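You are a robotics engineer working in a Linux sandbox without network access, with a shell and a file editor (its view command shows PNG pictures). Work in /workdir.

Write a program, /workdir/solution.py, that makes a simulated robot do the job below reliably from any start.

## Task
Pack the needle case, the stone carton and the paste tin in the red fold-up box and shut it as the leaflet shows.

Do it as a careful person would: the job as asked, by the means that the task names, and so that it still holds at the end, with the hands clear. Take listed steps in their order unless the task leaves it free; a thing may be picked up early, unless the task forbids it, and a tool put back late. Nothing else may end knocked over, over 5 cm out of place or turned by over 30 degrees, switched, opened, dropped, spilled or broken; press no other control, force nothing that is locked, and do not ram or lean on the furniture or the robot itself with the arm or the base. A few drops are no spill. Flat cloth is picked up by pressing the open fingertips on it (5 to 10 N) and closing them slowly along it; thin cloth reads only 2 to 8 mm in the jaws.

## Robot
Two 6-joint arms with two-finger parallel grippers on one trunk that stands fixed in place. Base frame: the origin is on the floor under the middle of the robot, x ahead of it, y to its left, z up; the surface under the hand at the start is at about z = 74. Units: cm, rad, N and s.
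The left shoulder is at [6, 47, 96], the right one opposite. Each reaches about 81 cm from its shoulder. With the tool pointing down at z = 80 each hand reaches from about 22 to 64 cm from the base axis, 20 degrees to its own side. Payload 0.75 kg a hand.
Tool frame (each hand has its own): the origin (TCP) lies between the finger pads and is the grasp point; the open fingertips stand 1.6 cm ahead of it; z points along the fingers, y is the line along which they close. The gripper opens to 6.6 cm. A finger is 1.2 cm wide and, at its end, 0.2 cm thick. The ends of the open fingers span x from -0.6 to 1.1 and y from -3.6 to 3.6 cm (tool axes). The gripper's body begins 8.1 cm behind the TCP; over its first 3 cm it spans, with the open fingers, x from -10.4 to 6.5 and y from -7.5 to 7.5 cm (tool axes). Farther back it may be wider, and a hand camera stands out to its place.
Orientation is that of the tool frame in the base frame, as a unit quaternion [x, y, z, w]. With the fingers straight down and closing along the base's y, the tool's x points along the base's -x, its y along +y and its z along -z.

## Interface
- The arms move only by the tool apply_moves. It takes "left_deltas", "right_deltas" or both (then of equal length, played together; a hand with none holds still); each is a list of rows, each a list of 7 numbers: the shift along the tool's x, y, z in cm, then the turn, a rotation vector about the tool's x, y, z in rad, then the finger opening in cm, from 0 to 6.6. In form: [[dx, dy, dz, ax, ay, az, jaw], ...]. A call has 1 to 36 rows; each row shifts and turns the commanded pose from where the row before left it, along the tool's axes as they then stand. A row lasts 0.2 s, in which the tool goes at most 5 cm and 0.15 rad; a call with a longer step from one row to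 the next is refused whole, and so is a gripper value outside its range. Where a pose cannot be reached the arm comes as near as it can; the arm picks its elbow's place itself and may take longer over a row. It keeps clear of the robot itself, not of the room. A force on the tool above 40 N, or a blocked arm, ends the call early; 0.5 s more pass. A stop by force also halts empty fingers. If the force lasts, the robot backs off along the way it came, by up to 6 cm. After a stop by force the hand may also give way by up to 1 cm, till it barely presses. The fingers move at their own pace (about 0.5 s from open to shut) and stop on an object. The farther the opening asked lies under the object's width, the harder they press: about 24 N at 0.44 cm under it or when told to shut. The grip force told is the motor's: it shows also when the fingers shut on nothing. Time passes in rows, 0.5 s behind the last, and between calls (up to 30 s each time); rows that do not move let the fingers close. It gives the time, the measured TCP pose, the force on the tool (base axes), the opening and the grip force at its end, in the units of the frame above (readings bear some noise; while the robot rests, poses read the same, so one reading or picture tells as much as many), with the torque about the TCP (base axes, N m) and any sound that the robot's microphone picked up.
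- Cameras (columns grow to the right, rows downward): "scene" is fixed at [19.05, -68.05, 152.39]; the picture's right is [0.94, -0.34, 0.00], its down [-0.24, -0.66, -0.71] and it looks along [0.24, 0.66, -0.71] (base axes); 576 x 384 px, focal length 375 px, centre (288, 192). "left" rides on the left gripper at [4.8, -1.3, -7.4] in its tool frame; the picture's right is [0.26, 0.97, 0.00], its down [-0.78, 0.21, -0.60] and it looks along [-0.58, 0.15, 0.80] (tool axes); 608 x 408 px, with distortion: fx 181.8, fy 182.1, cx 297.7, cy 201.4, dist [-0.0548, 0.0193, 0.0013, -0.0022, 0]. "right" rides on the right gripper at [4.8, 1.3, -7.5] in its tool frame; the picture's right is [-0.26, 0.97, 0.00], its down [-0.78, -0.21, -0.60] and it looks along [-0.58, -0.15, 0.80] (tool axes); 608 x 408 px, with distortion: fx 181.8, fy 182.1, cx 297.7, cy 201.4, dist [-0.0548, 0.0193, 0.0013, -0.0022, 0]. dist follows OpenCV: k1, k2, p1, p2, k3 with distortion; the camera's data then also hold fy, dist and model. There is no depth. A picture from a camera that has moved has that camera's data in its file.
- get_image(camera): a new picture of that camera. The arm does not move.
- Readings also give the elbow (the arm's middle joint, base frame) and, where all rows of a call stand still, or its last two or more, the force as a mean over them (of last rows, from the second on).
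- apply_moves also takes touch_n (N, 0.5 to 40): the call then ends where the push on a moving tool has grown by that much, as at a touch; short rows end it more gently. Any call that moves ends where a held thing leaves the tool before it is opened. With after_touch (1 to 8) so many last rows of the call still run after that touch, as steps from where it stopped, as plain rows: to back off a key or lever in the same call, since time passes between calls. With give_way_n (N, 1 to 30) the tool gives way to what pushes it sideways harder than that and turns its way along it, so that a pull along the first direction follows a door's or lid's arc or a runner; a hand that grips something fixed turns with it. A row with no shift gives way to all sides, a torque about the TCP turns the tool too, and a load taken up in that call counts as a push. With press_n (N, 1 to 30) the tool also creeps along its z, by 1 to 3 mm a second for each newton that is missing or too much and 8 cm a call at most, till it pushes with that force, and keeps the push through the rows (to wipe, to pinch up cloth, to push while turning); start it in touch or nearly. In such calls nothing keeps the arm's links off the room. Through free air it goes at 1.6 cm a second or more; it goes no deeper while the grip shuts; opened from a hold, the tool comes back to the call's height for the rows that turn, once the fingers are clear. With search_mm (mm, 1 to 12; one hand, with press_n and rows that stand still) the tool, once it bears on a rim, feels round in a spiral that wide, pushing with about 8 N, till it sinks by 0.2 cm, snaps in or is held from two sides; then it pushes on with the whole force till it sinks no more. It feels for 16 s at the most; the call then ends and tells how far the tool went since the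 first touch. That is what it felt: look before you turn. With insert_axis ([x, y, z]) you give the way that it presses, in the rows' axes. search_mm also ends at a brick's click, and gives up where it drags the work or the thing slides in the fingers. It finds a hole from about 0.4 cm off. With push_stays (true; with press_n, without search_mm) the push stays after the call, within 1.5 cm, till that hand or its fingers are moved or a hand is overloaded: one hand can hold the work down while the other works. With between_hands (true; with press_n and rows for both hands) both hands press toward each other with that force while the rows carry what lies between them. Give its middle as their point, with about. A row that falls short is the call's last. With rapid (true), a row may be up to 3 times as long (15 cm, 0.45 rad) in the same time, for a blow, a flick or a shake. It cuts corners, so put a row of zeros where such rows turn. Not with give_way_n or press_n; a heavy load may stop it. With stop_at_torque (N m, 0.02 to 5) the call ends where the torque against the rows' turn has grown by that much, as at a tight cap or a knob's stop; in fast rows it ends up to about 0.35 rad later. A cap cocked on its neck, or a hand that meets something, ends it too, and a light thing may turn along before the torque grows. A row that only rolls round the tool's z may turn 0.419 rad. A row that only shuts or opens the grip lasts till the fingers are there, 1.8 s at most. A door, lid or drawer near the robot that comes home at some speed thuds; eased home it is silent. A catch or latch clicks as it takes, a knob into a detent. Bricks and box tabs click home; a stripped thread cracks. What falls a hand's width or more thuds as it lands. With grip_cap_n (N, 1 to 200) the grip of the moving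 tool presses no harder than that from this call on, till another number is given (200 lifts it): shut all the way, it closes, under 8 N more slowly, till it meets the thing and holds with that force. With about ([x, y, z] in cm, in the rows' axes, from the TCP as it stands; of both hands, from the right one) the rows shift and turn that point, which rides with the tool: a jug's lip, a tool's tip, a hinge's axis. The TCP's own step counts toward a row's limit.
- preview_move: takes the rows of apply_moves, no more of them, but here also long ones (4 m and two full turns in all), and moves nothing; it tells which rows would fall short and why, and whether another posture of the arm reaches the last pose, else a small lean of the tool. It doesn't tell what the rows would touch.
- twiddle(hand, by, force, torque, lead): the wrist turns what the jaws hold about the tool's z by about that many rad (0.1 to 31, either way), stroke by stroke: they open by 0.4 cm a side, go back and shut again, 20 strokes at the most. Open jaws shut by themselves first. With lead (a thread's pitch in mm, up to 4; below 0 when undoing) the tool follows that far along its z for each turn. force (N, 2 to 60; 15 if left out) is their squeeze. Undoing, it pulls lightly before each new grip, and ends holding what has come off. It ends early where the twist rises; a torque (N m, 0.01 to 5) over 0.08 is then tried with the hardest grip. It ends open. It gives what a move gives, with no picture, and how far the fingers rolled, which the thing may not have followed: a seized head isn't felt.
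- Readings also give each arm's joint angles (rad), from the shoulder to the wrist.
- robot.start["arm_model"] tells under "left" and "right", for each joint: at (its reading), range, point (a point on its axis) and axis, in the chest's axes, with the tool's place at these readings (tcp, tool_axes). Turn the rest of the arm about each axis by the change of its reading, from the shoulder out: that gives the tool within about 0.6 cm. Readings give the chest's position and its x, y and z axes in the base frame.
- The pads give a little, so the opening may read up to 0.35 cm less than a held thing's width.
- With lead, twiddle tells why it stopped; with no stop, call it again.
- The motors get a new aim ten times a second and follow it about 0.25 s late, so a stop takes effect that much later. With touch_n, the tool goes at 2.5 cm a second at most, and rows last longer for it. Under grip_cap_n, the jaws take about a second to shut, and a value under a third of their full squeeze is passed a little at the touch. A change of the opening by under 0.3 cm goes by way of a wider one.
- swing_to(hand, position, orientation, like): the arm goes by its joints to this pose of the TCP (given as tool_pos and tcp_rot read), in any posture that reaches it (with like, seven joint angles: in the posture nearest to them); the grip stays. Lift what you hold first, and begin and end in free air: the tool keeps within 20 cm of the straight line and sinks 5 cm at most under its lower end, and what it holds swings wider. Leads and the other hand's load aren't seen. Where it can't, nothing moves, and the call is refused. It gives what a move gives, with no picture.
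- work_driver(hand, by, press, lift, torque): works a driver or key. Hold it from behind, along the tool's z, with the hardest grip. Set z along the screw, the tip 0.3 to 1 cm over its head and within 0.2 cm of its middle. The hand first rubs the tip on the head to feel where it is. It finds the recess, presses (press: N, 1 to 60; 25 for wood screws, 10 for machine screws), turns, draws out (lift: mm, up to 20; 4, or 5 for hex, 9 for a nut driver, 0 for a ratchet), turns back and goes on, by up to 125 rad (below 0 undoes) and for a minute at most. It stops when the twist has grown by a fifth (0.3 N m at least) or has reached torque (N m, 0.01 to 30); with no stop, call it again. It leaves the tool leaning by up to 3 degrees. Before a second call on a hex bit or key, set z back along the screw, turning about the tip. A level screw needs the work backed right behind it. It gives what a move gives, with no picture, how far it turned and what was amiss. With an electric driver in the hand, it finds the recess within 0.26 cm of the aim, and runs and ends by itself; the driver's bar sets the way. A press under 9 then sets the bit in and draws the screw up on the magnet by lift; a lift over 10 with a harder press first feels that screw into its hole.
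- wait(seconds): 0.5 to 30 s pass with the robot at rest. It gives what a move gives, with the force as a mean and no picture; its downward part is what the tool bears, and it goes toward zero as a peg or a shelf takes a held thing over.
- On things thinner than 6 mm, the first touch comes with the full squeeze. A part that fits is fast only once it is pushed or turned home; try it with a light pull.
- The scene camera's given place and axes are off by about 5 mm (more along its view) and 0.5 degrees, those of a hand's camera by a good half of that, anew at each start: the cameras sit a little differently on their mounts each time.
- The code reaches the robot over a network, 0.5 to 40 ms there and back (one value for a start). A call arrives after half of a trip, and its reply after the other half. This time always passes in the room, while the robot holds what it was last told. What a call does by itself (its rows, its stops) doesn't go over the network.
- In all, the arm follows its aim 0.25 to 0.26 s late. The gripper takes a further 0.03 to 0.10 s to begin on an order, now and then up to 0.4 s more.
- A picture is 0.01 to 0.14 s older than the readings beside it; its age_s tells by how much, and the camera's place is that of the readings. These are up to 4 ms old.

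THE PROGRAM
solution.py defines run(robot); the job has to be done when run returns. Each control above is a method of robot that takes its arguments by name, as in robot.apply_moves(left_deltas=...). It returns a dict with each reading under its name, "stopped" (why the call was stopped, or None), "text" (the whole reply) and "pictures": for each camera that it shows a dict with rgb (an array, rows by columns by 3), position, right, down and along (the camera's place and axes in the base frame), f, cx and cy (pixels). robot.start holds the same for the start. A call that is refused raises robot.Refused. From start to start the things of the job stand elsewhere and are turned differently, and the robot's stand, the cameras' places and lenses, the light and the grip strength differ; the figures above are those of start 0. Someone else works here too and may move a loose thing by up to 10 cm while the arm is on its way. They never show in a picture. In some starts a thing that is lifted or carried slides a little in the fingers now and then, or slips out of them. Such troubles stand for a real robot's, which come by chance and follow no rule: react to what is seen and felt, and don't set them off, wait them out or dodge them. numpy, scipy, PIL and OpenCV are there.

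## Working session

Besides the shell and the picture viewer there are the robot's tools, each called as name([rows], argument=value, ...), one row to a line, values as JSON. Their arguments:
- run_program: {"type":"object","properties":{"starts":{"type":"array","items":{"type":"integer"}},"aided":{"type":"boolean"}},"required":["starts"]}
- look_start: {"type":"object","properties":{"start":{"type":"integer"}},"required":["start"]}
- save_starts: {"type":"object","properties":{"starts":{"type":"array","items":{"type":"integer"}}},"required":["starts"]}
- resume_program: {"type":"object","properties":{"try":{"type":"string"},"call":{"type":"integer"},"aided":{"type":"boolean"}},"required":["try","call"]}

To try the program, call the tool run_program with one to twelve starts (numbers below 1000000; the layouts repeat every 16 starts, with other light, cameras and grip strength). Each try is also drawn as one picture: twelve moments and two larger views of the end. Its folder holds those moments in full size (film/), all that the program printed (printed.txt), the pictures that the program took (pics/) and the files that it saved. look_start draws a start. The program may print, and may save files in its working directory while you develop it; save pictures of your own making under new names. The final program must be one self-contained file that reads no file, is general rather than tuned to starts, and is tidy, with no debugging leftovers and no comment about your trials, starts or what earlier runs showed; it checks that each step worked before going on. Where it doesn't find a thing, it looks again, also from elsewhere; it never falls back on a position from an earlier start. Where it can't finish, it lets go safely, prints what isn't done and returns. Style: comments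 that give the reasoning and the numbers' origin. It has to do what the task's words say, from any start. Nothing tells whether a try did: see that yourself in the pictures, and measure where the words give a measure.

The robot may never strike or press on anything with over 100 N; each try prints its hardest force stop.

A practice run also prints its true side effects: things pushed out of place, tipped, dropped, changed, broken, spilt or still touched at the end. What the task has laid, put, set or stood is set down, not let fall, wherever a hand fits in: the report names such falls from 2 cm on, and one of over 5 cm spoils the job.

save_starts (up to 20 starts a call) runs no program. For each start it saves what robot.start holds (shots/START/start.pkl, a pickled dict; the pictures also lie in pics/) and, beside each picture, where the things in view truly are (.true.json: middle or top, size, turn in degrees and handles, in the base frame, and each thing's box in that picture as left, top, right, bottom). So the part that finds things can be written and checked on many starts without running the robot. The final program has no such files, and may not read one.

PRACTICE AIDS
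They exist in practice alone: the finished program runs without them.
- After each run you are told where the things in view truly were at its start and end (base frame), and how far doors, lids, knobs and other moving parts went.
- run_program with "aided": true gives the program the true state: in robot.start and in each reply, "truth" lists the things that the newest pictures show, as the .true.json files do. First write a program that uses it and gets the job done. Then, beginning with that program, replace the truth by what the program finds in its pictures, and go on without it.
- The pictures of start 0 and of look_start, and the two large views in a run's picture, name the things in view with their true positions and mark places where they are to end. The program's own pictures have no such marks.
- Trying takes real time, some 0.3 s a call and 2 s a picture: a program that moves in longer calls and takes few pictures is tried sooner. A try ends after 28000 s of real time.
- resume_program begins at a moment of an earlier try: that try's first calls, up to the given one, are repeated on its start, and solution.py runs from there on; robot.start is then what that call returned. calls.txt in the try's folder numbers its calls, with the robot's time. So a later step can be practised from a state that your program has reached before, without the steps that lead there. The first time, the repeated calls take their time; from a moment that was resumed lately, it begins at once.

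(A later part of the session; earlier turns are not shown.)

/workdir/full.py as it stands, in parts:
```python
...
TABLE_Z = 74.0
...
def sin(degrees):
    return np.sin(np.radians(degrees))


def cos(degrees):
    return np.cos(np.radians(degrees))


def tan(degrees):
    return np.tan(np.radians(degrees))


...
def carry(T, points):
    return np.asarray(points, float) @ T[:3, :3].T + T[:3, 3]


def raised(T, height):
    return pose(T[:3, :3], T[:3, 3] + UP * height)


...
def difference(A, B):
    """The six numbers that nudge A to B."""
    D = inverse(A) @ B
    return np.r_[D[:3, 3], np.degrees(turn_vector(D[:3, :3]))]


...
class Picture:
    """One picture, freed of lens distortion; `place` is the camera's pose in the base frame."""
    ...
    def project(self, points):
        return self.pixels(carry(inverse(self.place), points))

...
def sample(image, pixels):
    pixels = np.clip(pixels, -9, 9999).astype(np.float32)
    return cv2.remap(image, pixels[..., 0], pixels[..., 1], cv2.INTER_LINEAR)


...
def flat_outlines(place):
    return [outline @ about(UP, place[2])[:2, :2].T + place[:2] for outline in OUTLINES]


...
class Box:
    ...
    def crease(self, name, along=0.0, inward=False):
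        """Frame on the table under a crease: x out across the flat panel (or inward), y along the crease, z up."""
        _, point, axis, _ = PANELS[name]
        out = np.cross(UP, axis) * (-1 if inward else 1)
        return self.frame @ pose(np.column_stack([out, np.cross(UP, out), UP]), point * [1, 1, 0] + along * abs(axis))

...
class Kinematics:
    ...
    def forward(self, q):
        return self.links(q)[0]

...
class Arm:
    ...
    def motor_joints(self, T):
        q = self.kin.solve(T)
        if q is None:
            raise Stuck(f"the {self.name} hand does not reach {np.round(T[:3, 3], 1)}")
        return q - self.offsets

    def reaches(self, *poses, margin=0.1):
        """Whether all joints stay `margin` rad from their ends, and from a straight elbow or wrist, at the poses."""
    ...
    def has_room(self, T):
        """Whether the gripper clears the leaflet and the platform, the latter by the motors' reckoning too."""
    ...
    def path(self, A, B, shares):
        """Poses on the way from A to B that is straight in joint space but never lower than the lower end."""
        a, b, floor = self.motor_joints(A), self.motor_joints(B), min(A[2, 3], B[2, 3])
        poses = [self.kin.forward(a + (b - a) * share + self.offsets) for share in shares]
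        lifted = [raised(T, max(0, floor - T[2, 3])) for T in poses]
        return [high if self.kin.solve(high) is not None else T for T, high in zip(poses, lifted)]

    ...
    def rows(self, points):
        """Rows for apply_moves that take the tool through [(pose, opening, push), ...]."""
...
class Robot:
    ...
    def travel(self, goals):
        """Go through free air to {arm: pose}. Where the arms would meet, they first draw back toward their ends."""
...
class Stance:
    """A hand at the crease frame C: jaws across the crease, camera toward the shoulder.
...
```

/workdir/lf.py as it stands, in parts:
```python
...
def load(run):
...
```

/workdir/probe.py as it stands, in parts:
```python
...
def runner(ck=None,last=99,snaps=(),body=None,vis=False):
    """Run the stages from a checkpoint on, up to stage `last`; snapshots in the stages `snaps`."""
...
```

```bash
cd /workdir && grep -n "STAGE\|LOOK\|\[.* t=\|NOT DONE\|Trying" runs/080_start14/log.txt | sed -n 1,30p | cut -c1-220; echo; sed -n '/STAGE 2/,$p' runs/090_start222/log.txt | cut -c1-220 | head -60; sed -n 120,140p probe.py
```

```text
1:STAGE 0 find the box and the things #0 t=0 real 0
29:STAGE 1 make room #45 t=81 real 59
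35:STAGE 2 fold up the sides #55 t=97 real 69
36:  LOOK #63 t=111 votes 237/6 at [ 37.3   6.8 180. ] err 0.1 -0.1 0 | 
42:  LOOK #76 t=140 votes 285/24 at [ 37.5   7.  180.1] err 0.1 0.0 0 | s+ 7(7)
43:  LOOK #83 t=153 votes 232/7 at [ 38.5   7.2 180. ] err 0.0 0.1 0 | 
49:  LOOK #96 t=181 votes 256/28 at [ 38.6   7.5 178.3] err -0.0 0.1 0 | s+ 12(13) s- 14(15)
50:  LOOK #103 t=194 votes 253/9 at [ 37.5   6.7 179.1] err 0.0 -0.0 0 | 
53:  LOOK #114 t=228 votes 204/40 at [ 37.5   6.6 179.8] err 0.0 -0.0 -0 | fe- 0(-15) be- 0(-15) s- 91(88)
54:  LOOK #121 t=240 votes 233/14 at [ 38.7   7.2 179.7] err -0.0 0.1 -0 | fe- 0(-15) be- 0(-15)
57:  LOOK #132 t=272 votes 146/27 at [ 38.5   7.1 179.9] err 0.0 -0.0 -0 | be+ 0(-26) fe- 0(-15) s+ 90(90) be- 0(-15) fe+ 0(-26)
59:STAGE 3 fold in the ears #132 t=272 real 190
60:  LOOK #141 t=286 votes 168/20 at [ 38.6   1.1 180. ] err 0.1 -0.0 -0 | be+ 0(-26) fe- 0(-15?) be- 0(-15) fe+ 0(-26)
61:  LOOK #143 t=288 votes 244/7 at [ 38.5   1.2 180.1] err -0.0 0.1 0 | be+ 0(-26) be- 0(-15)
62:  LOOK #147 t=300 votes 122/15 at [ 38.5   1.1 180.2] err 0.0 0.0 0 | be+ 0(-26) be- 0(-15)
63:   [148 t=304] ['stopped in row 13 (left hand): the held thing left the tool; the commanded pose is now the measured one']
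64:  LOOK #155 t=326 votes 133/4 at [ 38.5   1.1 180.6] err 0.2 0.1 -0 | be+ 0(-26) s+ 92(84) be- 0(-15) fe+ 78(-26?)
65:  LOOK #163 t=352 votes 312/22 at [ 38.5   0.9 180.9] err 0.1 0.0 -0 | be+ 0(-26) fe- 75(78) be- 0(-15) fe+ 77(77) s- 84(82)
66:  LOOK #165 t=356 votes 189/1 at [ 38.3   0.9 180.8] err -0.1 0.0 -0 | 
67:  LOOK #169 t=368 votes 150/3 at [ 38.3   0.9 180.8] err -0.1 0.0 -0 | s+ 89(84)
68:  LOOK #178 t=403 votes 166/0 at [ 38.6   1.1 181.6] err 0.1 0.1 -0 | be+ 92(-26?) s+ 87(83)
69:  LOOK #189 t=439 votes 332/2 at [ 38.3   1.  180.9] err -0.1 0.1 -0 | be+ 93(92) be- 93(93)
71:STAGE 4 crease the front wall #189 t=439 real 300
72:  LOOK #196 t=453 votes 186/11 at [ 38.7   8.5 180.1] err 0.2 -0.0 0 | 
73:  LOOK #199 t=455 votes 341/1 at [ 38.6   8.5 180.2] err 0.1 -0.0 0 | 
74:  LOOK #218 t=510 votes 292/2 at [ 38.5   8.4 180.7] err 0.0 0.0 -0 | inner 67(68) front 21(22)
76:STAGE 5 lock the front wall #218 t=510 real 348
77:  LOOK #227 t=524 votes 184/16 at [ 38.6   3.1 180.7] err 0.0 0.0 -0 | 
78:  LOOK #236 t=545 votes 105/3 at [ 38.2   2.9 180.5] err -0.0 -0.1 -0 | s+ 87(88) s- 87(86)
84:   [244 t=566] ['stopped in row 9 (left hand): the held thing left the tool; the commanded pose is now the measured one']

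STAGE 2 fold up the sides #66 t=110 real 97
  LOOK #75 t=126 votes 231/14 at [ 36.    6.8 179.9] err 0.0 0.1 -0 | 
    . above [23.94  0.26  1.26] w 6.59 F [ 3. -2.  3.] tilt 16
    . low [23.91  0.4  -0.01] w 6.5 F [-3.  4. 14.] tilt 16
    . edge [23.15  0.37  0.11] w 4.22 F [-0.  1.  2.] tilt 16
    . down [23.14  0.44  0.08] w 4.42 F [10.  2. 12.] tilt 16
    . top [13.95  0.27 14.53] w 4.22 F [ 8. -8. -1.] tilt 16
     snap top #85 s+=3
  LOOK #89 t=155 votes 260/32 at [ 36.    7.  180.8] err -0.0 0.1 -0 | s+ 7(6)
  LOOK #96 t=167 votes 232/18 at [ 37.    6.9 180.6] err 0.1 0.1 -0 | 
   [100 t=176] ["right hand out of reach, approached as far as the arm can: row 6 (row 6: the arm would meet the robot's body; short by 0.5 cm and "]
    . above [24.11  0.29  1.95] w 6.59 F [-0. -1.  2.] tilt 16
   [101 t=178] ["right hand out of reach, approached as far as the arm can: row 4 (row 4: the arm would meet the robot's body; short by 0.3 cm and "]
   [102 t=178] ["right hand out of reach, approached as far as the arm can: row 1 (row 1: the arm would meet the robot's body; short by 1.3 cm and "]
   [103 t=179] ["right hand out of reach, approached as far as the arm can: row 1 (row 1: the arm would meet the robot's body; short by 0.8 cm and "]
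    . low [23.67  0.16  1.05] w 6.59 F [3. 6. 2.] tilt 16
    . edge [22.44 -0.21  2.2 ] w 4.67 F [ 1.  2. -2.] tilt 16
    . down [21.06  0.03  2.27] w 4.67 F [-0. -1.  3.] tilt 16
    . top [13.82  0.67 18.64] w 4.67 F [ 7. 12. -3.] tilt 16
     snap top #108 
  LOOK #112 t=196 votes 286/17 at [ 36.6   7.1 180.8] err 0.0 0.3 -0 | 
NOT DONE tip ()
   [117 t=204] ["right hand out of reach, approached as far as the arm can: row 6 (row 6: the arm would meet the robot's body; short by 0.5 cm and "]
    . above [23.95  0.1   1.86] w 6.59 F [-0. -2.  3.] tilt 16
   [118 t=205] ["right hand out of reach, approached as far as the arm can: row 2 (row 2: the arm would meet the robot's body; short by 0.5 cm and "]
   [119 t=206] ["right hand out of reach, approached as far as the arm can: row 2 (row 2: the arm would meet the robot's body; short by 0.4 cm and "]
   [120 t=207] ["right hand out of reach, approached as far as the arm can: row 1 (row 1: the arm would meet the robot's body; short by 0.8 cm and "]
   [121 t=208] ["right hand out of reach, approached as far as the arm can: row 1 (row 1: the arm would meet the robot's body; short by 0.6 cm and "]
    . low [23.96  0.13  1.81] w 6.59 F [-0. -0.  3.] tilt 16
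    . edge [22.62 -0.05  3.66] w 4.06 F [-2. -3. -2.] tilt 16
    . down [21.36  0.43  3.33] w 4.06 F [-1. -3.  2.] tilt 16
    . top [14.09  0.77 19.83] w 4.06 F [ 7. 13. -3.] tilt 16
     snap top #126 
  LOOK #130 t=225 votes 286/18 at [ 36.3   7.  180.9] err 0.0 0.2 -0 | 
NOT DONE tip ()
   [135 t=233] ["right hand out of reach, approached as far as the arm can: row 6 (row 6: the arm would meet the robot's body; short by 0.5 cm and "]
    . above [24.02  0.15  2.06] w 6.59 F [-1. -2.  3.] tilt 16
   [136 t=234] ["right hand out of reach, approached as far as the arm can: row 2 (row 2: the arm would meet the robot's body; short by 0.5 cm and "]
   [137 t=234] ["right hand out of reach, approached as far as the arm can: row 1 (row 1: the arm would meet the robot's body; short by 0.3 cm and "]
   [138 t=235] ["right hand out of reach, approached as far as the arm can: row 1 (row 1: the arm would meet the robot's body; short by 0.3 cm and "]
   [139 t=236] ["right hand out of reach, approached as far as the arm can: row 1 (row 1: the arm would meet the robot's body; short by 1.1 cm and "]
    . low [23.74  0.29  1.61] w 6.59 F [1. 6. 2.] tilt 16
    . edge [22.94  0.85  1.54] w 4.58 F [ 0.  1. -2.] tilt 16
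    . down [21.39  0.74  2.29] w 4.58 F [-0. -3.  1.] tilt 16
    . top [14.04  0.95 19.19] w 4.58 F [ 7. 12. -3.] tilt 16
     snap top #144 
  LOOK #148 t=253 votes 282/19 at [ 36.2   7.1 180.8] err 0.0 0.2 -0 | 
NOT DONE tip ()
  LOOK #156 t=267 votes 233/18 at [ 37.1   6.9 179.9] err 0.1 0.1 -0 | 
   [160 t=276] ["right hand out of reach, approached as far as the arm can: row 6 (row 6: the arm would meet the robot's body; short by 0.5 cm and "]
    . above [23.87  0.19  1.88] w 6.59 F [-1. -2.  3.] tilt 16
   [161 t=277] ["right hand out of reach, approached as far as the arm can: row 2 (row 2: the arm would meet the robot's body; short by 0.6 cm and "]
   [162 t=278] ["right hand out of reach, approached as far as the arm can: row 1 (row 1: the arm would meet the robot's body; short by 0.4 cm and "]
   [163 t=279] ["right hand out of reach, approached as far as the arm can: row 2 (row 2: the arm would meet the robot's body; short by 0.7 cm and "]
   [164 t=279] ["right hand out of reach, approached as far as the arm can: row 1 (row 1: the arm would meet the robot's body; short by 0.6 cm and "]
    . low [24.    0.22  1.72] w 6.59 F [-0.  1.  3.] tilt 16
    . edge [22.72  0.05  3.65] w 4.0 F [-0. -0. -2.] tilt 16
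    . down [21.08  0.55  3.43] w 4.0 F [ 1. -1.  3.] tilt 16
    . top [13.83  0.97 19.67] w 4.0 F [ 7. 13. -3.] tilt 16
     snap top #169 
    return run
def save(k,name=None):
    JOB.robot.link=None; pickle.dump((LINK.n,k,JOB,LINK.angles),open('ck_%s.pkl'%(name or k),'wb')); JOB.robot.link=LINK
    print('CHECKPOINT',name or k,'call',LINK.n)
```

```bash
cd /workdir && cat > solution.py <<'EOF'
import sys; sys.path.insert(0,'/workdir')
import probe, numpy as np
def body(job):
    import full as F
    robot,box=job.robot,job.box; arm=job.aft; link=robot.link
    box.place=F.vec(38,7,180)
    C=box.crease('side+')
    s=F.Stance(arm,C,[],4,(16,))
    robot.travel({arm:s.at(F.SIDE-3,12)})
    print('C',C[:3,3],C[:3,0],arm.name,'offsets',np.degrees(arm.offsets))
    def ok(T):
        aim=arm.aim; rows=[]
        for P in (F.raised(T,8),F.raised(T,3),T):
            M=arm.kin.forward(arm.motor_joints(P)); d=F.difference(aim,M); rows.append([*map(float,d[:3]),*map(float,np.radians(d[3:])),6.6]); aim=M
        t=link.r.preview_move(**{arm.name+'_deltas':rows})['text']
        return 'body' not in t and 'short by' not in t, t
    for tilt in (-16,-8,0,8,16,30,38):
        for lean in (0,4):
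            out=[]
            for z in (0,1.2):
                s.tilt=tilt; lo,hi=20.0,26.4
                if not arm.reaches(s.at(C[0,3]-23,z,lean)): out.append('-'); continue
                for _ in range(5):
                    mid=(lo+hi)/2; T=s.at(C[0,3]-mid,z,lean); good,t=ok(T)
                    if good: hi=mid
                    else: lo=mid
                T=s.at(C[0,3]-hi,z,lean); M=arm.kin.forward(arm.motor_joints(T))
                xs=[x for x in np.arange(20,27,.1) if arm.has_room(s.at(C[0,3]-x,z,lean))]
                out.append('z%.1f: x>=%.1f (motor tip %.1f; has_room %.1f)'%(z,hi,F.carry(M,F.TIP+F.vec(0,s.outer*3.3,0))[0],xs[0] if xs else 99))
            print(tilt,lean,out)
    print(t)
run=probe.runner(ck='090_start222/ck_2.pkl',body=body)
EOF
```

```text
(no output)
```

resume_program(try="090_start222", call=66, aided=true)

```text
start 222: the program ran to its end; ended at 118 s after 101 calls; force stops 0; side effects: none; picture: runs/091_start222/film.png
truly, at the start (base frame, cm): needle case middle [27.2, 36.3, 74.9], turned 82.0 degrees; red fold-up box inside top [37.5, 2.6, 74.3], turned -177.0 degrees; stone carton middle [46.8, -40.1, 75.0], turned 171.0 degrees; paste tin middle [49.0, 26.5, 75.0], turned -112.0 degrees; red fold-up box middle [37.5, 2.8, 74.1], turned -177.0 degrees; red fold-up box inner wall middle [36.7, 19.3, 74.1], turned to 0.0 degrees (shut 90.0, open 0.0); red fold-up box wall top middle [36.9, 16.6, 74.1], turned to -0.0 degrees (shut 90.0, open 0.0); red fold-up box front wall middle [37.0, 13.8, 74.1], turned to -0.0 degrees (shut 90.0, open 0.0); red fold-up box right front ear middle [25.4, 13.5, 74.1], turned to -0.0 degrees (shut 90.0, open 0.0); red fold-up box left front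 ear middle [48.5, 14.5, 74.1], turned to -0.0 degrees (shut 90.0, open 0.0); red fold-up box back wall middle [38.0, -8.3, 74.1], turned to -0.0 degrees (shut 90.0, open 0.0); red fold-up box right back ear middle [26.5, -8.8, 74.1], turned to 0.0 degrees (shut 90.0, open 0.0); red fold-up box lid middle [38.5, -18.8, 74.1], turned to 0.0 degrees (shut 90.0, open 0.0); red fold-up box right lid wing middle [27.9, -19.6, 74.1], turned to 0.0 degrees (shut 90.0, open 0.0); red fold-up box right side middle [25.9, 2.3, 74.1], turned to 0.0 degrees (shut 90.0, open 0.0); red fold-up box left side middle [49.0, 3.3, 74.1], turned to 0.0 degrees (shut 90.0, open 0.0)
truly, at the end (base frame, cm): needle case middle [34.0, 43.2, 74.9], turned -180.0 degrees; red fold-up box inside top [37.5, 2.6, 74.3], turned -177.0 degrees; stone carton middle [46.8, -40.1, 75.0], turned 171.0 degrees; paste tin middle [47.8, 35.3, 75.0], turned -143.0 degrees; red fold-up box middle [37.5, 2.8, 74.1], turned -177.0 degrees; red fold-up box right side middle [25.9, 2.3, 74.1], turned to 0.0 degrees (shut 90.0, open 0.0); red fold-up box right front ear middle [25.4, 13.5, 74.1], turned to -0.0 degrees (shut 90.0, open 0.0); red fold-up box front wall middle [37.0, 13.8, 74.1], turned to -0.0 degrees (shut 90.0, open 0.0); red fold-up box wall top middle [36.9, 16.6, 74.1], turned to -0.0 degrees (shut 90.0, open 0.0); red fold-up box inner wall middle [36.7, 19.3, 74.1], turned to 0.0 degrees (shut 90.0, open 0.0); red fold-up box right back ear middle [26.5, -8.8, 74.1], turned to 0.0 degrees (shut 90.0, open 0.0); red fold-up box back wall middle [38.0, -8.3, 74.1], turned to -0.0 degrees (shut 90.0, open 0.0); red fold-up box left front ear middle [48.5, 14.5, 74.1], turned to -0.0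 degrees (shut 90.0, open 0.0); red fold-up box left side middle [49.0, 3.3, 74.1], turned to 0.0 degrees (shut 90.0, open 0.0); red fold-up box left back ear middle [49.5, -7.7, 74.1], turned to 0.0 degrees (shut 90.0, open 0.0); red fold-up box right lid wing middle [27.9, -19.6, 74.1], turned to 0.0 degrees (shut 90.0, open 0.0)
truly, parts that move: red fold-up box inner wall turns from 90 (shut) to 0 (open) degrees: 0 at the start, 0 to 0 on the way, 0 at the end; red fold-up box wall top turns from 90 (shut) to 0 (open) degrees: -0 at the start, -0 to -0 on the way, -0 at the end; red fold-up box front wall turns from 90 (shut) to 0 (open) degrees: -0 at the start, -0 to -0 on the way, -0 at the end; red fold-up box right front ear turns from 90 (shut) to 0 (open) degrees: -0 at the start, -0 to -0 on the way, -0 at the end; red fold-up box left front ear turns from 90 (shut) to 0 (open) degrees: -0 at the start, -0 to -0 on the way, -0 at the end; red fold-up box back wall turns from 90 (shut) to 0 (open) degrees: -0 at the start, -0 to -0 on the way, -0 at the end; red fold-up box right back ear turns from 90 (shut) to 0 (open) degrees: 0 at the start, 0 to 0 on the way, 0 at the end; red fold-up box lid turns from 90 (shut) to 0 (open) degrees: 0 at the start, 0 to 0 on the way, 0 at the end
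ok
```

```bash
cd /workdir && cut -c1-250 runs/091_start222/log.txt
```

```text
C [28.86  7.   74.  ] [-1.  0.  0.] right offsets [-0.78 -0.24 -0.22  2.58  0.58  1.34]
-16 0 ['-', '-']
-16 4 ['-', '-']
-8 0 ['-', '-']
-8 4 ['-', '-']
0 0 ['z0.0: x>=22.4 (motor tip 22.6; has_room 23.6)', 'z1.2: x>=22.2 (motor tip 22.4; has_room 20.0)']
0 4 ['z0.0: x>=23.2 (motor tip 23.4; has_room 24.4)', 'z1.2: x>=23.0 (motor tip 23.2; has_room 20.0)']
8 0 ['z0.0: x>=22.6 (motor tip 22.6; has_room 23.6)', 'z1.2: x>=22.0 (motor tip 22.1; has_room 20.0)']
8 4 ['z0.0: x>=23.2 (motor tip 23.2; has_room 24.4)', 'z1.2: x>=23.0 (motor tip 23.1; has_room 20.0)']
16 0 ['z0.0: x>=22.6 (motor tip 22.5; has_room 23.7)', 'z1.2: x>=22.4 (motor tip 22.3; has_room 20.0)']
16 4 ['z0.0: x>=23.4 (motor tip 23.3; has_room 24.4)', 'z1.2: x>=23.0 (motor tip 22.9; has_room 20.0)']
30 0 ['z0.0: x>=22.8 (motor tip 22.4; has_room 23.8)', 'z1.2: x>=22.8 (motor tip 22.4; has_room 23.8)']
30 4 ['z0.0: x>=23.4 (motor tip 23.0; has_room 24.5)', 'z1.2: x>=23.4 (motor tip 23.0; has_room 24.4)']
38 0 ['z0.0: x>=22.8 (motor tip 22.3; has_room 23.8)', 'z1.2: x>=22.8 (motor tip 22.3; has_room 23.8)']
38 4 ['z0.0: x>=23.4 (motor tip 22.9; has_room 24.5)', 'z1.2: x>=23.4 (motor tip 22.9; has_room 24.4)']
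every row is in reach
END #67 t=114 real 14
```

```bash
cd /workdir && cat > lf3.py <<'EOF'
import pickle, numpy as np, cv2
from full import *
data=pickle.load(open('lf.pkl','rb'))
y,s=np.meshgrid(np.arange(36,-36,-0.15),np.arange(30,0,-0.15))
rows=[]
for run,x,yaw in (('086_start104',60.4,9),('076_start8',60.4,9),('080_start13',60.4,10.5),('062_start27',65.2,-9.5),('090_start222',52.6,-1)):
    place,foot,ps=data[run]; pics=[Picture(d,T) for d,T in ps]
    P=np.stack([x+tan(yaw)*y+s*sin(29.5),y,TABLE_Z+s*cos(29.5)],-1)
    rows.append(np.hstack([sample(p.rgb,p.project(P))[:,:,::-1] for p in pics]))
cv2.imwrite('v/a.png',np.vstack(rows))
EOF
python3 lf3.py
```

```text
[ WARN:0@0.536] global loadsave.cpp:1063 imwrite_ Unsupported depth image for selected encoder is fallbacked to CV_8U.
```

View /workdir/v/a.png

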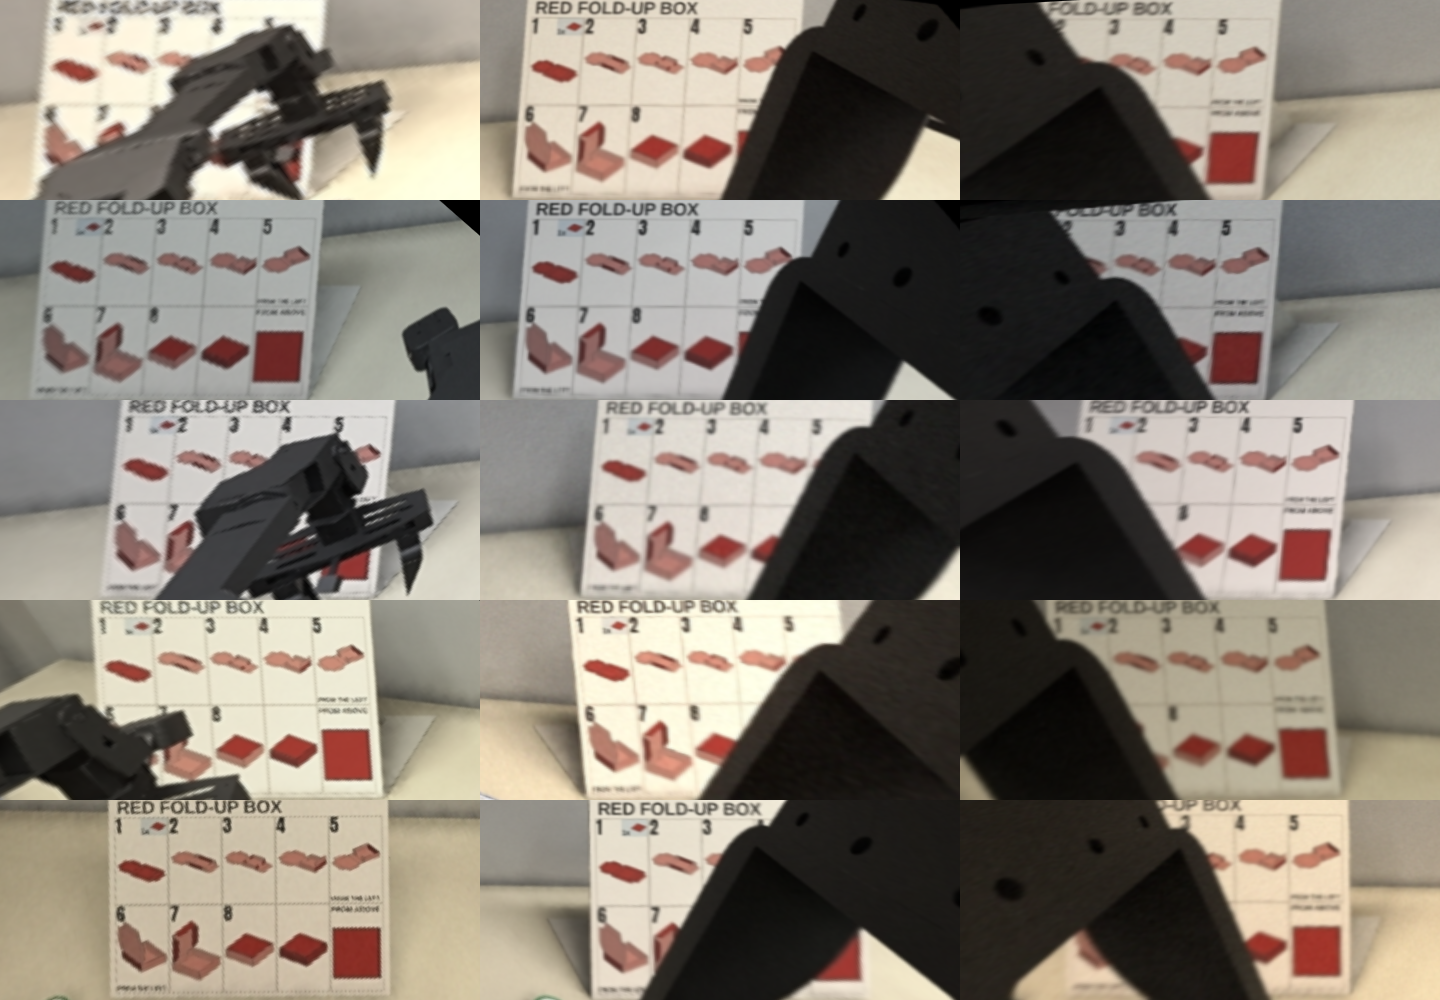

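```bash
cd /workdir && cat > lf2.py <<'EOF'
import pickle, numpy as np, cv2, time, itertools, sys
from full import *
data=pickle.load(open('lf.pkl','rb'))
K=float(sys.argv[1])
def off_blank(p,place):
    blank=np.zeros(p.red.shape,np.uint8)
    for o in flat_outlines(place):
        cv2.fillPoly(blank,[np.round(p.project(np.column_stack([o,[TABLE_Z]*len(o)]))).astype(np.int32)],1)
    return 1-cv2.dilate(blank,np.ones((9,9),np.uint8))
y,s=np.meshgrid(np.arange(-36,36,0.5),np.arange(2,24,0.5))
for run,(place,foot,ps) in sorted(data.items(),key=lambda kv:int(kv[0].split('start')[1])%16):
    pics=[Picture(d,T) for d,T in ps]; t=time.time()
    maps=[np.dstack([p.red*off_blank(p,place),p.light]) for p in pics]
    def agree(x,yaw,lean=30,full=False):
        P=np.stack([x+tan(yaw)*y+s*sin(lean),y,TABLE_Z+s*cos(lean)],-1)
        v=[sample(r,p.project(P)) for r,p in zip(maps,pics)]
        m=sum(a[...,0]*(b[...,0]-K*b[...,1]) for a,b in itertools.permutations(v,2))
        return m if full else m.sum()
    G=list(itertools.product(np.arange(48,76,.5),range(-24,25,3)))
    S=np.array([agree(*g) for g in G]); x,w=G[S.argmax()]
    second=max(v for v,g in zip(S,G) if abs(g[0]-x)>3)
    x,w=max(itertools.product(x+np.arange(-1,1.1,0.2),w+np.arange(-3,3.1,0.5)),key=lambda g:agree(*g)); t=time.time()-t
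    print(int(run.split('start')[1])%16,run,'old',foot,'new %.1f yaw %.1f score %.0f/%.0f t %.1f'%(x,w,agree(x,w),second,t), 'foot %.1f'%(x-21*abs(tan(w))))
EOF
python3 lf2.py 0.5
```

```text
0 062_start16 old 66.5 new 66.7 yaw -2.5 score 1336/300 t 1.0 foot 65.8
0 081_start0 old 66.5 new 66.7 yaw -2.5 score 1640/497 t 0.9 foot 65.8
0 083_start32 old 67.5 new 66.7 yaw -2.5 score 1262/435 t 0.9 foot 65.8
0 084_start32 old 67.5 new 66.7 yaw -2.5 score 1282/436 t 0.9 foot 65.8
0 086_start32 old 67.5 new 66.5 yaw -3.0 score 1243/368 t 0.9 foot 65.4
1 060_start17 old 61.0 new 62.7 yaw -4.0 score 1005/385 t 0.9 foot 61.2
1 079_start1 old 61.0 new 62.5 yaw -3.0 score 1117/424 t 0.9 foot 61.4
1 084_start1 old 61.0 new 62.5 yaw -4.5 score 1177/397 t 0.9 foot 60.8
1 086_start113 old 62.5 new 62.5 yaw -2.5 score 952/422 t 1.0 foot 61.6
2 062_start18 old 53.5 new 58.8 yaw 6.0 score 1086/295 t 1.0 foot 56.6
2 080_start2 old 54.0 new 58.5 yaw 7.0 score 1298/394 t 0.9 foot 55.9
3 076_start3 old 66.5 new 68.8 yaw -7.0 score 2008/1022 t 0.9 foot 66.2
5 052_start5 old 55.0 new 61.8 yaw 17.5 score 1383/219 t 1.0 foot 55.2
5 080_start5 old 54.0 new 61.8 yaw 17.5 score 1247/211 t 0.9 foot 55.2
5 086_start101 old 57.5 new 62.0 yaw 16.5 score 1083/307 t 0.9 foot 55.8
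6 076_start6 old 58.0 new 59.7 yaw -4.5 score 1075/274 t 0.9 foot 58.0
7 076_start7 old 62.5 new 63.5 yaw -9.0 score 1775/506 t 0.9 foot 60.2
8 076_start8 old 58.0 new 60.0 yaw 9.5 score 897/323 t 0.9 foot 56.5
8 086_start104 old 59.5 new 59.6 yaw 10.5 score 196/99 t 0.8 foot 55.7
9 060_start25 old 68.0 new 69.0 yaw 3.5 score 1506/532 t 0.9 foot 67.7
9 081_start9 old 67.5 new 69.2 yaw 1.0 score 844/268 t 0.9 foot 68.8
10 079_start10 old 64.5 new 66.0 yaw 2.5 score 1942/931 t 0.9 foot 65.1
10 084_start10 old 64.5 new 66.0 yaw 2.5 score 2053/1017 t 0.9 foot 65.1
10 086_start10 old 64.5 new 65.8 yaw 2.5 score 1991/962 t 0.9 foot 64.9
11 062_start27 old 64.5 new 65.2 yaw -10.0 score 1014/559 t 0.9 foot 61.5
11 081_start11 old 67.0 new 65.2 yaw -11.0 score 1767/1012 t 1.0 foot 61.1
11 084_start11 old 67.0 new 65.0 yaw -10.5 score 1786/1059 t 1.0 foot 61.1
12 079_start12 old 67.0 new 67.5 yaw -0.5 score 1601/497 t 0.9 foot 67.3
12 084_start12 old 67.0 new 67.7 yaw 0.0 score 1653/501 t 1.0 foot 67.7
13 054_start13 old 57.0 new 60.3 yaw 10.5 score 484/125 t 0.9 foot 56.4
13 056_start13 old 57.0 new 60.2 yaw 11.0 score 487/154 t 0.8 foot 56.1
13 080_start13 old 57.0 new 60.3 yaw 10.5 score 446/106 t 0.8 foot 56.4
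13 084_start13 old 57.0 new 60.2 yaw 10.5 score 459/112 t 0.8 foot 56.3
13 086_start109 old 55.5 new 60.5 yaw 11.5 score 1391/598 t 0.8 foot 56.2
14 052_start14 old 54.0 new 52.5 yaw -0.5 score 793/441 t 0.8 foot 52.3
14 054_start14 old 53.0 new 52.5 yaw -1.0 score 788/436 t 0.8 foot 52.1
14 056_start14 old 53.0 new 52.6 yaw -1.0 score 810/411 t 1.0 foot 52.2
14 080_start14 old 53.0 new 52.5 yaw -1.0 score 824/447 t 0.9 foot 52.1
14 090_start222 old 51.5 new 52.5 yaw -1.0 score 1174/821 t 0.8 foot 52.1
15 079_start15 old 65.5 new 66.0 yaw -9.0 score 1162/328 t 0.9 foot 62.7
```

```bash
cd /workdir && cat ed.py; grep -n "on_level\|leaflet\|LEAFLET\|\.foot\|from_above\|lean_at" src/*.py dry.py; sed -n 1,60p dry.py
```

```text
def sub(f,a,b,cnt=1):
    f='/workdir/'+f; s=open(f).read(); assert a in s,(f,a); open(f,'w').write(s.replace(a,b,cnt))
def span(f,start,end,new):
    f='/workdir/'+f; s=open(f).read(); i=s.index(start); j=s.index(end,i) if end else len(s); open(f,'w').write(s[:i]+new+s[j:])
src/2_pictures.py:38:    def on_level(self, pixels, z):
src/2_pictures.py:46:    def from_above(self, image):
src/3_box.py:212:    red, light = sum(p.from_above(p.red) for p in pictures), sum(p.from_above(p.light) for p in pictures)
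src/4_arms.py:10:LEAFLET_LEAN = 28
src/4_arms.py:74:        self.leaflet_x = np.inf
src/4_arms.py:110:        """Whether the gripper clears the leaflet and the platform, the latter by the motors' reckoning too."""
src/4_arms.py:112:        before_leaflet = (self.leaflet_x - x) * cos(LEAFLET_LEAN) + (z - TABLE_Z) * sin(LEAFLET_LEAN)
src/4_arms.py:113:        if np.any((before_leaflet < r + 0.3) & (abs(y) < 24 + r)) or self.kin.solve(T) is None:
src/6_items.py:40:        x, y, _ = picture.on_level(pixels, TABLE_Z + floor + 1).T
src/6_items.py:58:        middle = picture.on_level(pixels, TABLE_Z + floor + 1).mean(axis=0)
src/6_items.py:118:    """Tool poses that carry it from one place to another, short of the leaflet and low except near the box's walls."""
src/6_items.py:120:    limit = max(arm.leaflet_x - 9, end[0])      # the longest thing sticks out 6.3 cm from the jaws
src/7_folds.py:34:def lean_at(arm, point):
src/7_folds.py:36:    return float(np.interp(min(point[0] - 24, arm.leaflet_x - 2 - point[0]), [0, 1], [4, 6]))
src/7_folds.py:101:    s = Stance(arm, C, spots, lean_at(arm, carry(C, (reach, 0, 0))), (16, 24, 32, 40))
src/7_folds.py:141:    s = Stance(arm, C, spots, lean_at(arm, carry(C, (x, 0, 0))), (30, 38))
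src/8_job.py:30:def leaflet_foot(picture, box):
src/8_job.py:31:    """The x at which the leaflet meets the table, told by its nearest red drawing, which shows up to 5 cm beyond."""
src/8_job.py:32:    red = (picture.from_above(picture.red) > 0.5) & ~footprint(flat_outlines(box.place), 2) & (MAP[..., 0] > 50)
src/8_job.py:96:        clear the platform; beside the far edge it needs 1.8 cm before the leaflet.
src/8_job.py:98:        x = min(38.3, self.foot - 14.7) if edge is None else min(26.5 + edge, self.foot - (1.8 if far else 0.7) - edge)
src/8_job.py:106:            if (np.abs(place - box.place) < slack * vec(0.5 if self.foot < 58 else 0.9, 1.5, 3)).all():
src/8_job.py:120:        self.foot = self.fore.leaflet_x = self.aft.leaflet_x = leaflet_foot(pictures[0], box)
src/8_job.py:121:        dev.say("   foot", self.foot)  # dev
src/8_job.py:139:                  for x in range(30, int(self.foot) - 2, 2) for y in range(33, 48, 2) for yaw in (0, 90)]
dry.py:64:                    note('leaflet '+a.name[0],np.min(np.where((abs(y)<23+r)&(z<TABLE_Z+32),(S.foot-x)*cos(28)+(z-TABLE_Z)*sin(28)-r,9)),0.2)
dry.py:76:    S.foot=foot or FOOT.get(k,60)
dry.py:106:    F.leaflet_foot=lambda *a:S.foot; Robot.picture=lambda *a:None
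dry.py:116:    except Stuck as e: print(k,seed,'STUCK',text,e,[f.name for f in traceback.extract_tb(sys.exc_info()[2])][3:],job.box.place,{n[:6]:v for n,v in true.items()},'foot %.0f'%S.foot)
"""Kinematic dry run: python3 dry.py [layouts] [seeds]"""
import sys, pickle, json, glob, types, traceback, collections, numpy as np
import clean as F
from clean import *
np.set_printoptions(precision=1,suppress=True,linewidth=200)
class Refused(Exception): pass
def where():
    return '/'.join(f.name for f in traceback.extract_stack() if f.filename.endswith('clean.py') and f.name not in ('follow','move','until','rows','<dictcomp>','<listcomp>','<lambda>'))
def random_layout(rng):
    items=[Item('needle case',(12.5,3.4,1.9),'blue',[0]),Item('stone carton',(8.5,3,2),'yellow',[0]),Item('paste tin',(5.4,5.4,2),'green',[0])]
    while True:
        b=vec(rng.uniform(28,48),rng.uniform(-5,18),180+rng.uniform(-40,30)); foot=rng.uniform(53,70)
        if rng.random()<0.3: b=b*[1,-1,-1]+[0,0,180]+[0,0,360]*np.ones(1)*0; b[2]%=360
        P=np.vstack(flat_outlines(b))[:,:2]
        if P[abs(P[:,1])<24][:,0].max()>foot-0.5: continue
        true={'red fold-up box':b}; taken=footprint(flat_outlines(b),1.5); ok=True
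        for it,sg in zip(items,(1,-1,1)):
            for _ in range(50):
                p=vec(rng.uniform(27,66 if not it.round else 52),sg*rng.uniform(24,51),rng.uniform(-180,180)); o=it.outline_at(p)
                if o[:,0].min()>24 and not ((o[:,0]>foot-1)&(abs(o[:,1])<26)).any() and not (footprint([o])&taken).any(): break
            else: ok=False
            true[it.name]=p; taken|=footprint([o],2)
        if ok: return true,foot
def dry(k,seed,foot=None):
    rng=np.random.default_rng(seed*100+k)
    st=pickle.load(open(f'shots/{k}/start.pkl','rb'))
    t=json.load(open(glob.glob(f'shots/{k}/**/*scene.true.json',recursive=True)[0])); t=t if isinstance(t,list) else t.get('things',t)
    true={x['name']:vec(*x['centre'][:2],x['yaw']) for x in t if 'yaw' in x and 'centre' in x}
    if seed>=100:
        true,foot=random_layout(rng)
    S=types.SimpleNamespace(held=None,rows=0,calls=0,worst={},item=None)
    def note(kind,value,limit):
        if value<limit:
            key=(kind,where())
            S.worst[key]=min(S.worst.get(key,9e9),value)
    class Link:
        start=st
        def reply(s):
            r={'text':'heard: click','stopped':None}
            for a in job.robot.arms:
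                r[a.name+'_joint angles']=np.insert(a.motor_joints(a.goal),2,0); r[a.name+'_grip_width']=max(a.jaw,0.2) if a.jaw>0 or not S.held else S.held
            return r
        def wait(s,seconds): S.rows+=seconds*5; return s.reply()
        def swing_to(s,**k):
            r=s.reply(); r[k['hand']+'_joint angles']=np.array(k['like']); return r
        def apply_moves(s,**k):
            arms=job.robot.arms; n=len(next(iter(k.values()))); S.rows+=n+2.5; S.calls+=1
            w=where(); travel=w.endswith('travel')
            box=getattr(job,'box',None)
            if box is not None and travel:
                pts=placed(panel_frames(box.frame,box.angles),RIM_PANEL,RIM_POINT)[::2]
            for i in range(n):
                P={a:(a.passed[i][1] if a.name+'_deltas' in k else a.goal) for a in arms}
                H={a:a.hull(P[a]) for a in arms}
                (A,r),(B,q)=H.values()
                note('arm-arm'+('' if 'twist' not in w else ' '+sys._getframe(3).f_locals.get('name','')),np.min(np.linalg.norm(A[:,None]-B,axis=2)-r[:,None]-q),0.8)
                for a in arms:
                    if a.name+'_deltas' not in k: continue
                    j=a.motor_joints(P[a]); m=np.r_[j-a.kin.LOW,a.kin.HIGH-j]
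                    note('joint %d %s'%(np.argmin(m)%6+1,a.name[0]),np.degrees(m.min()),2.5)
```

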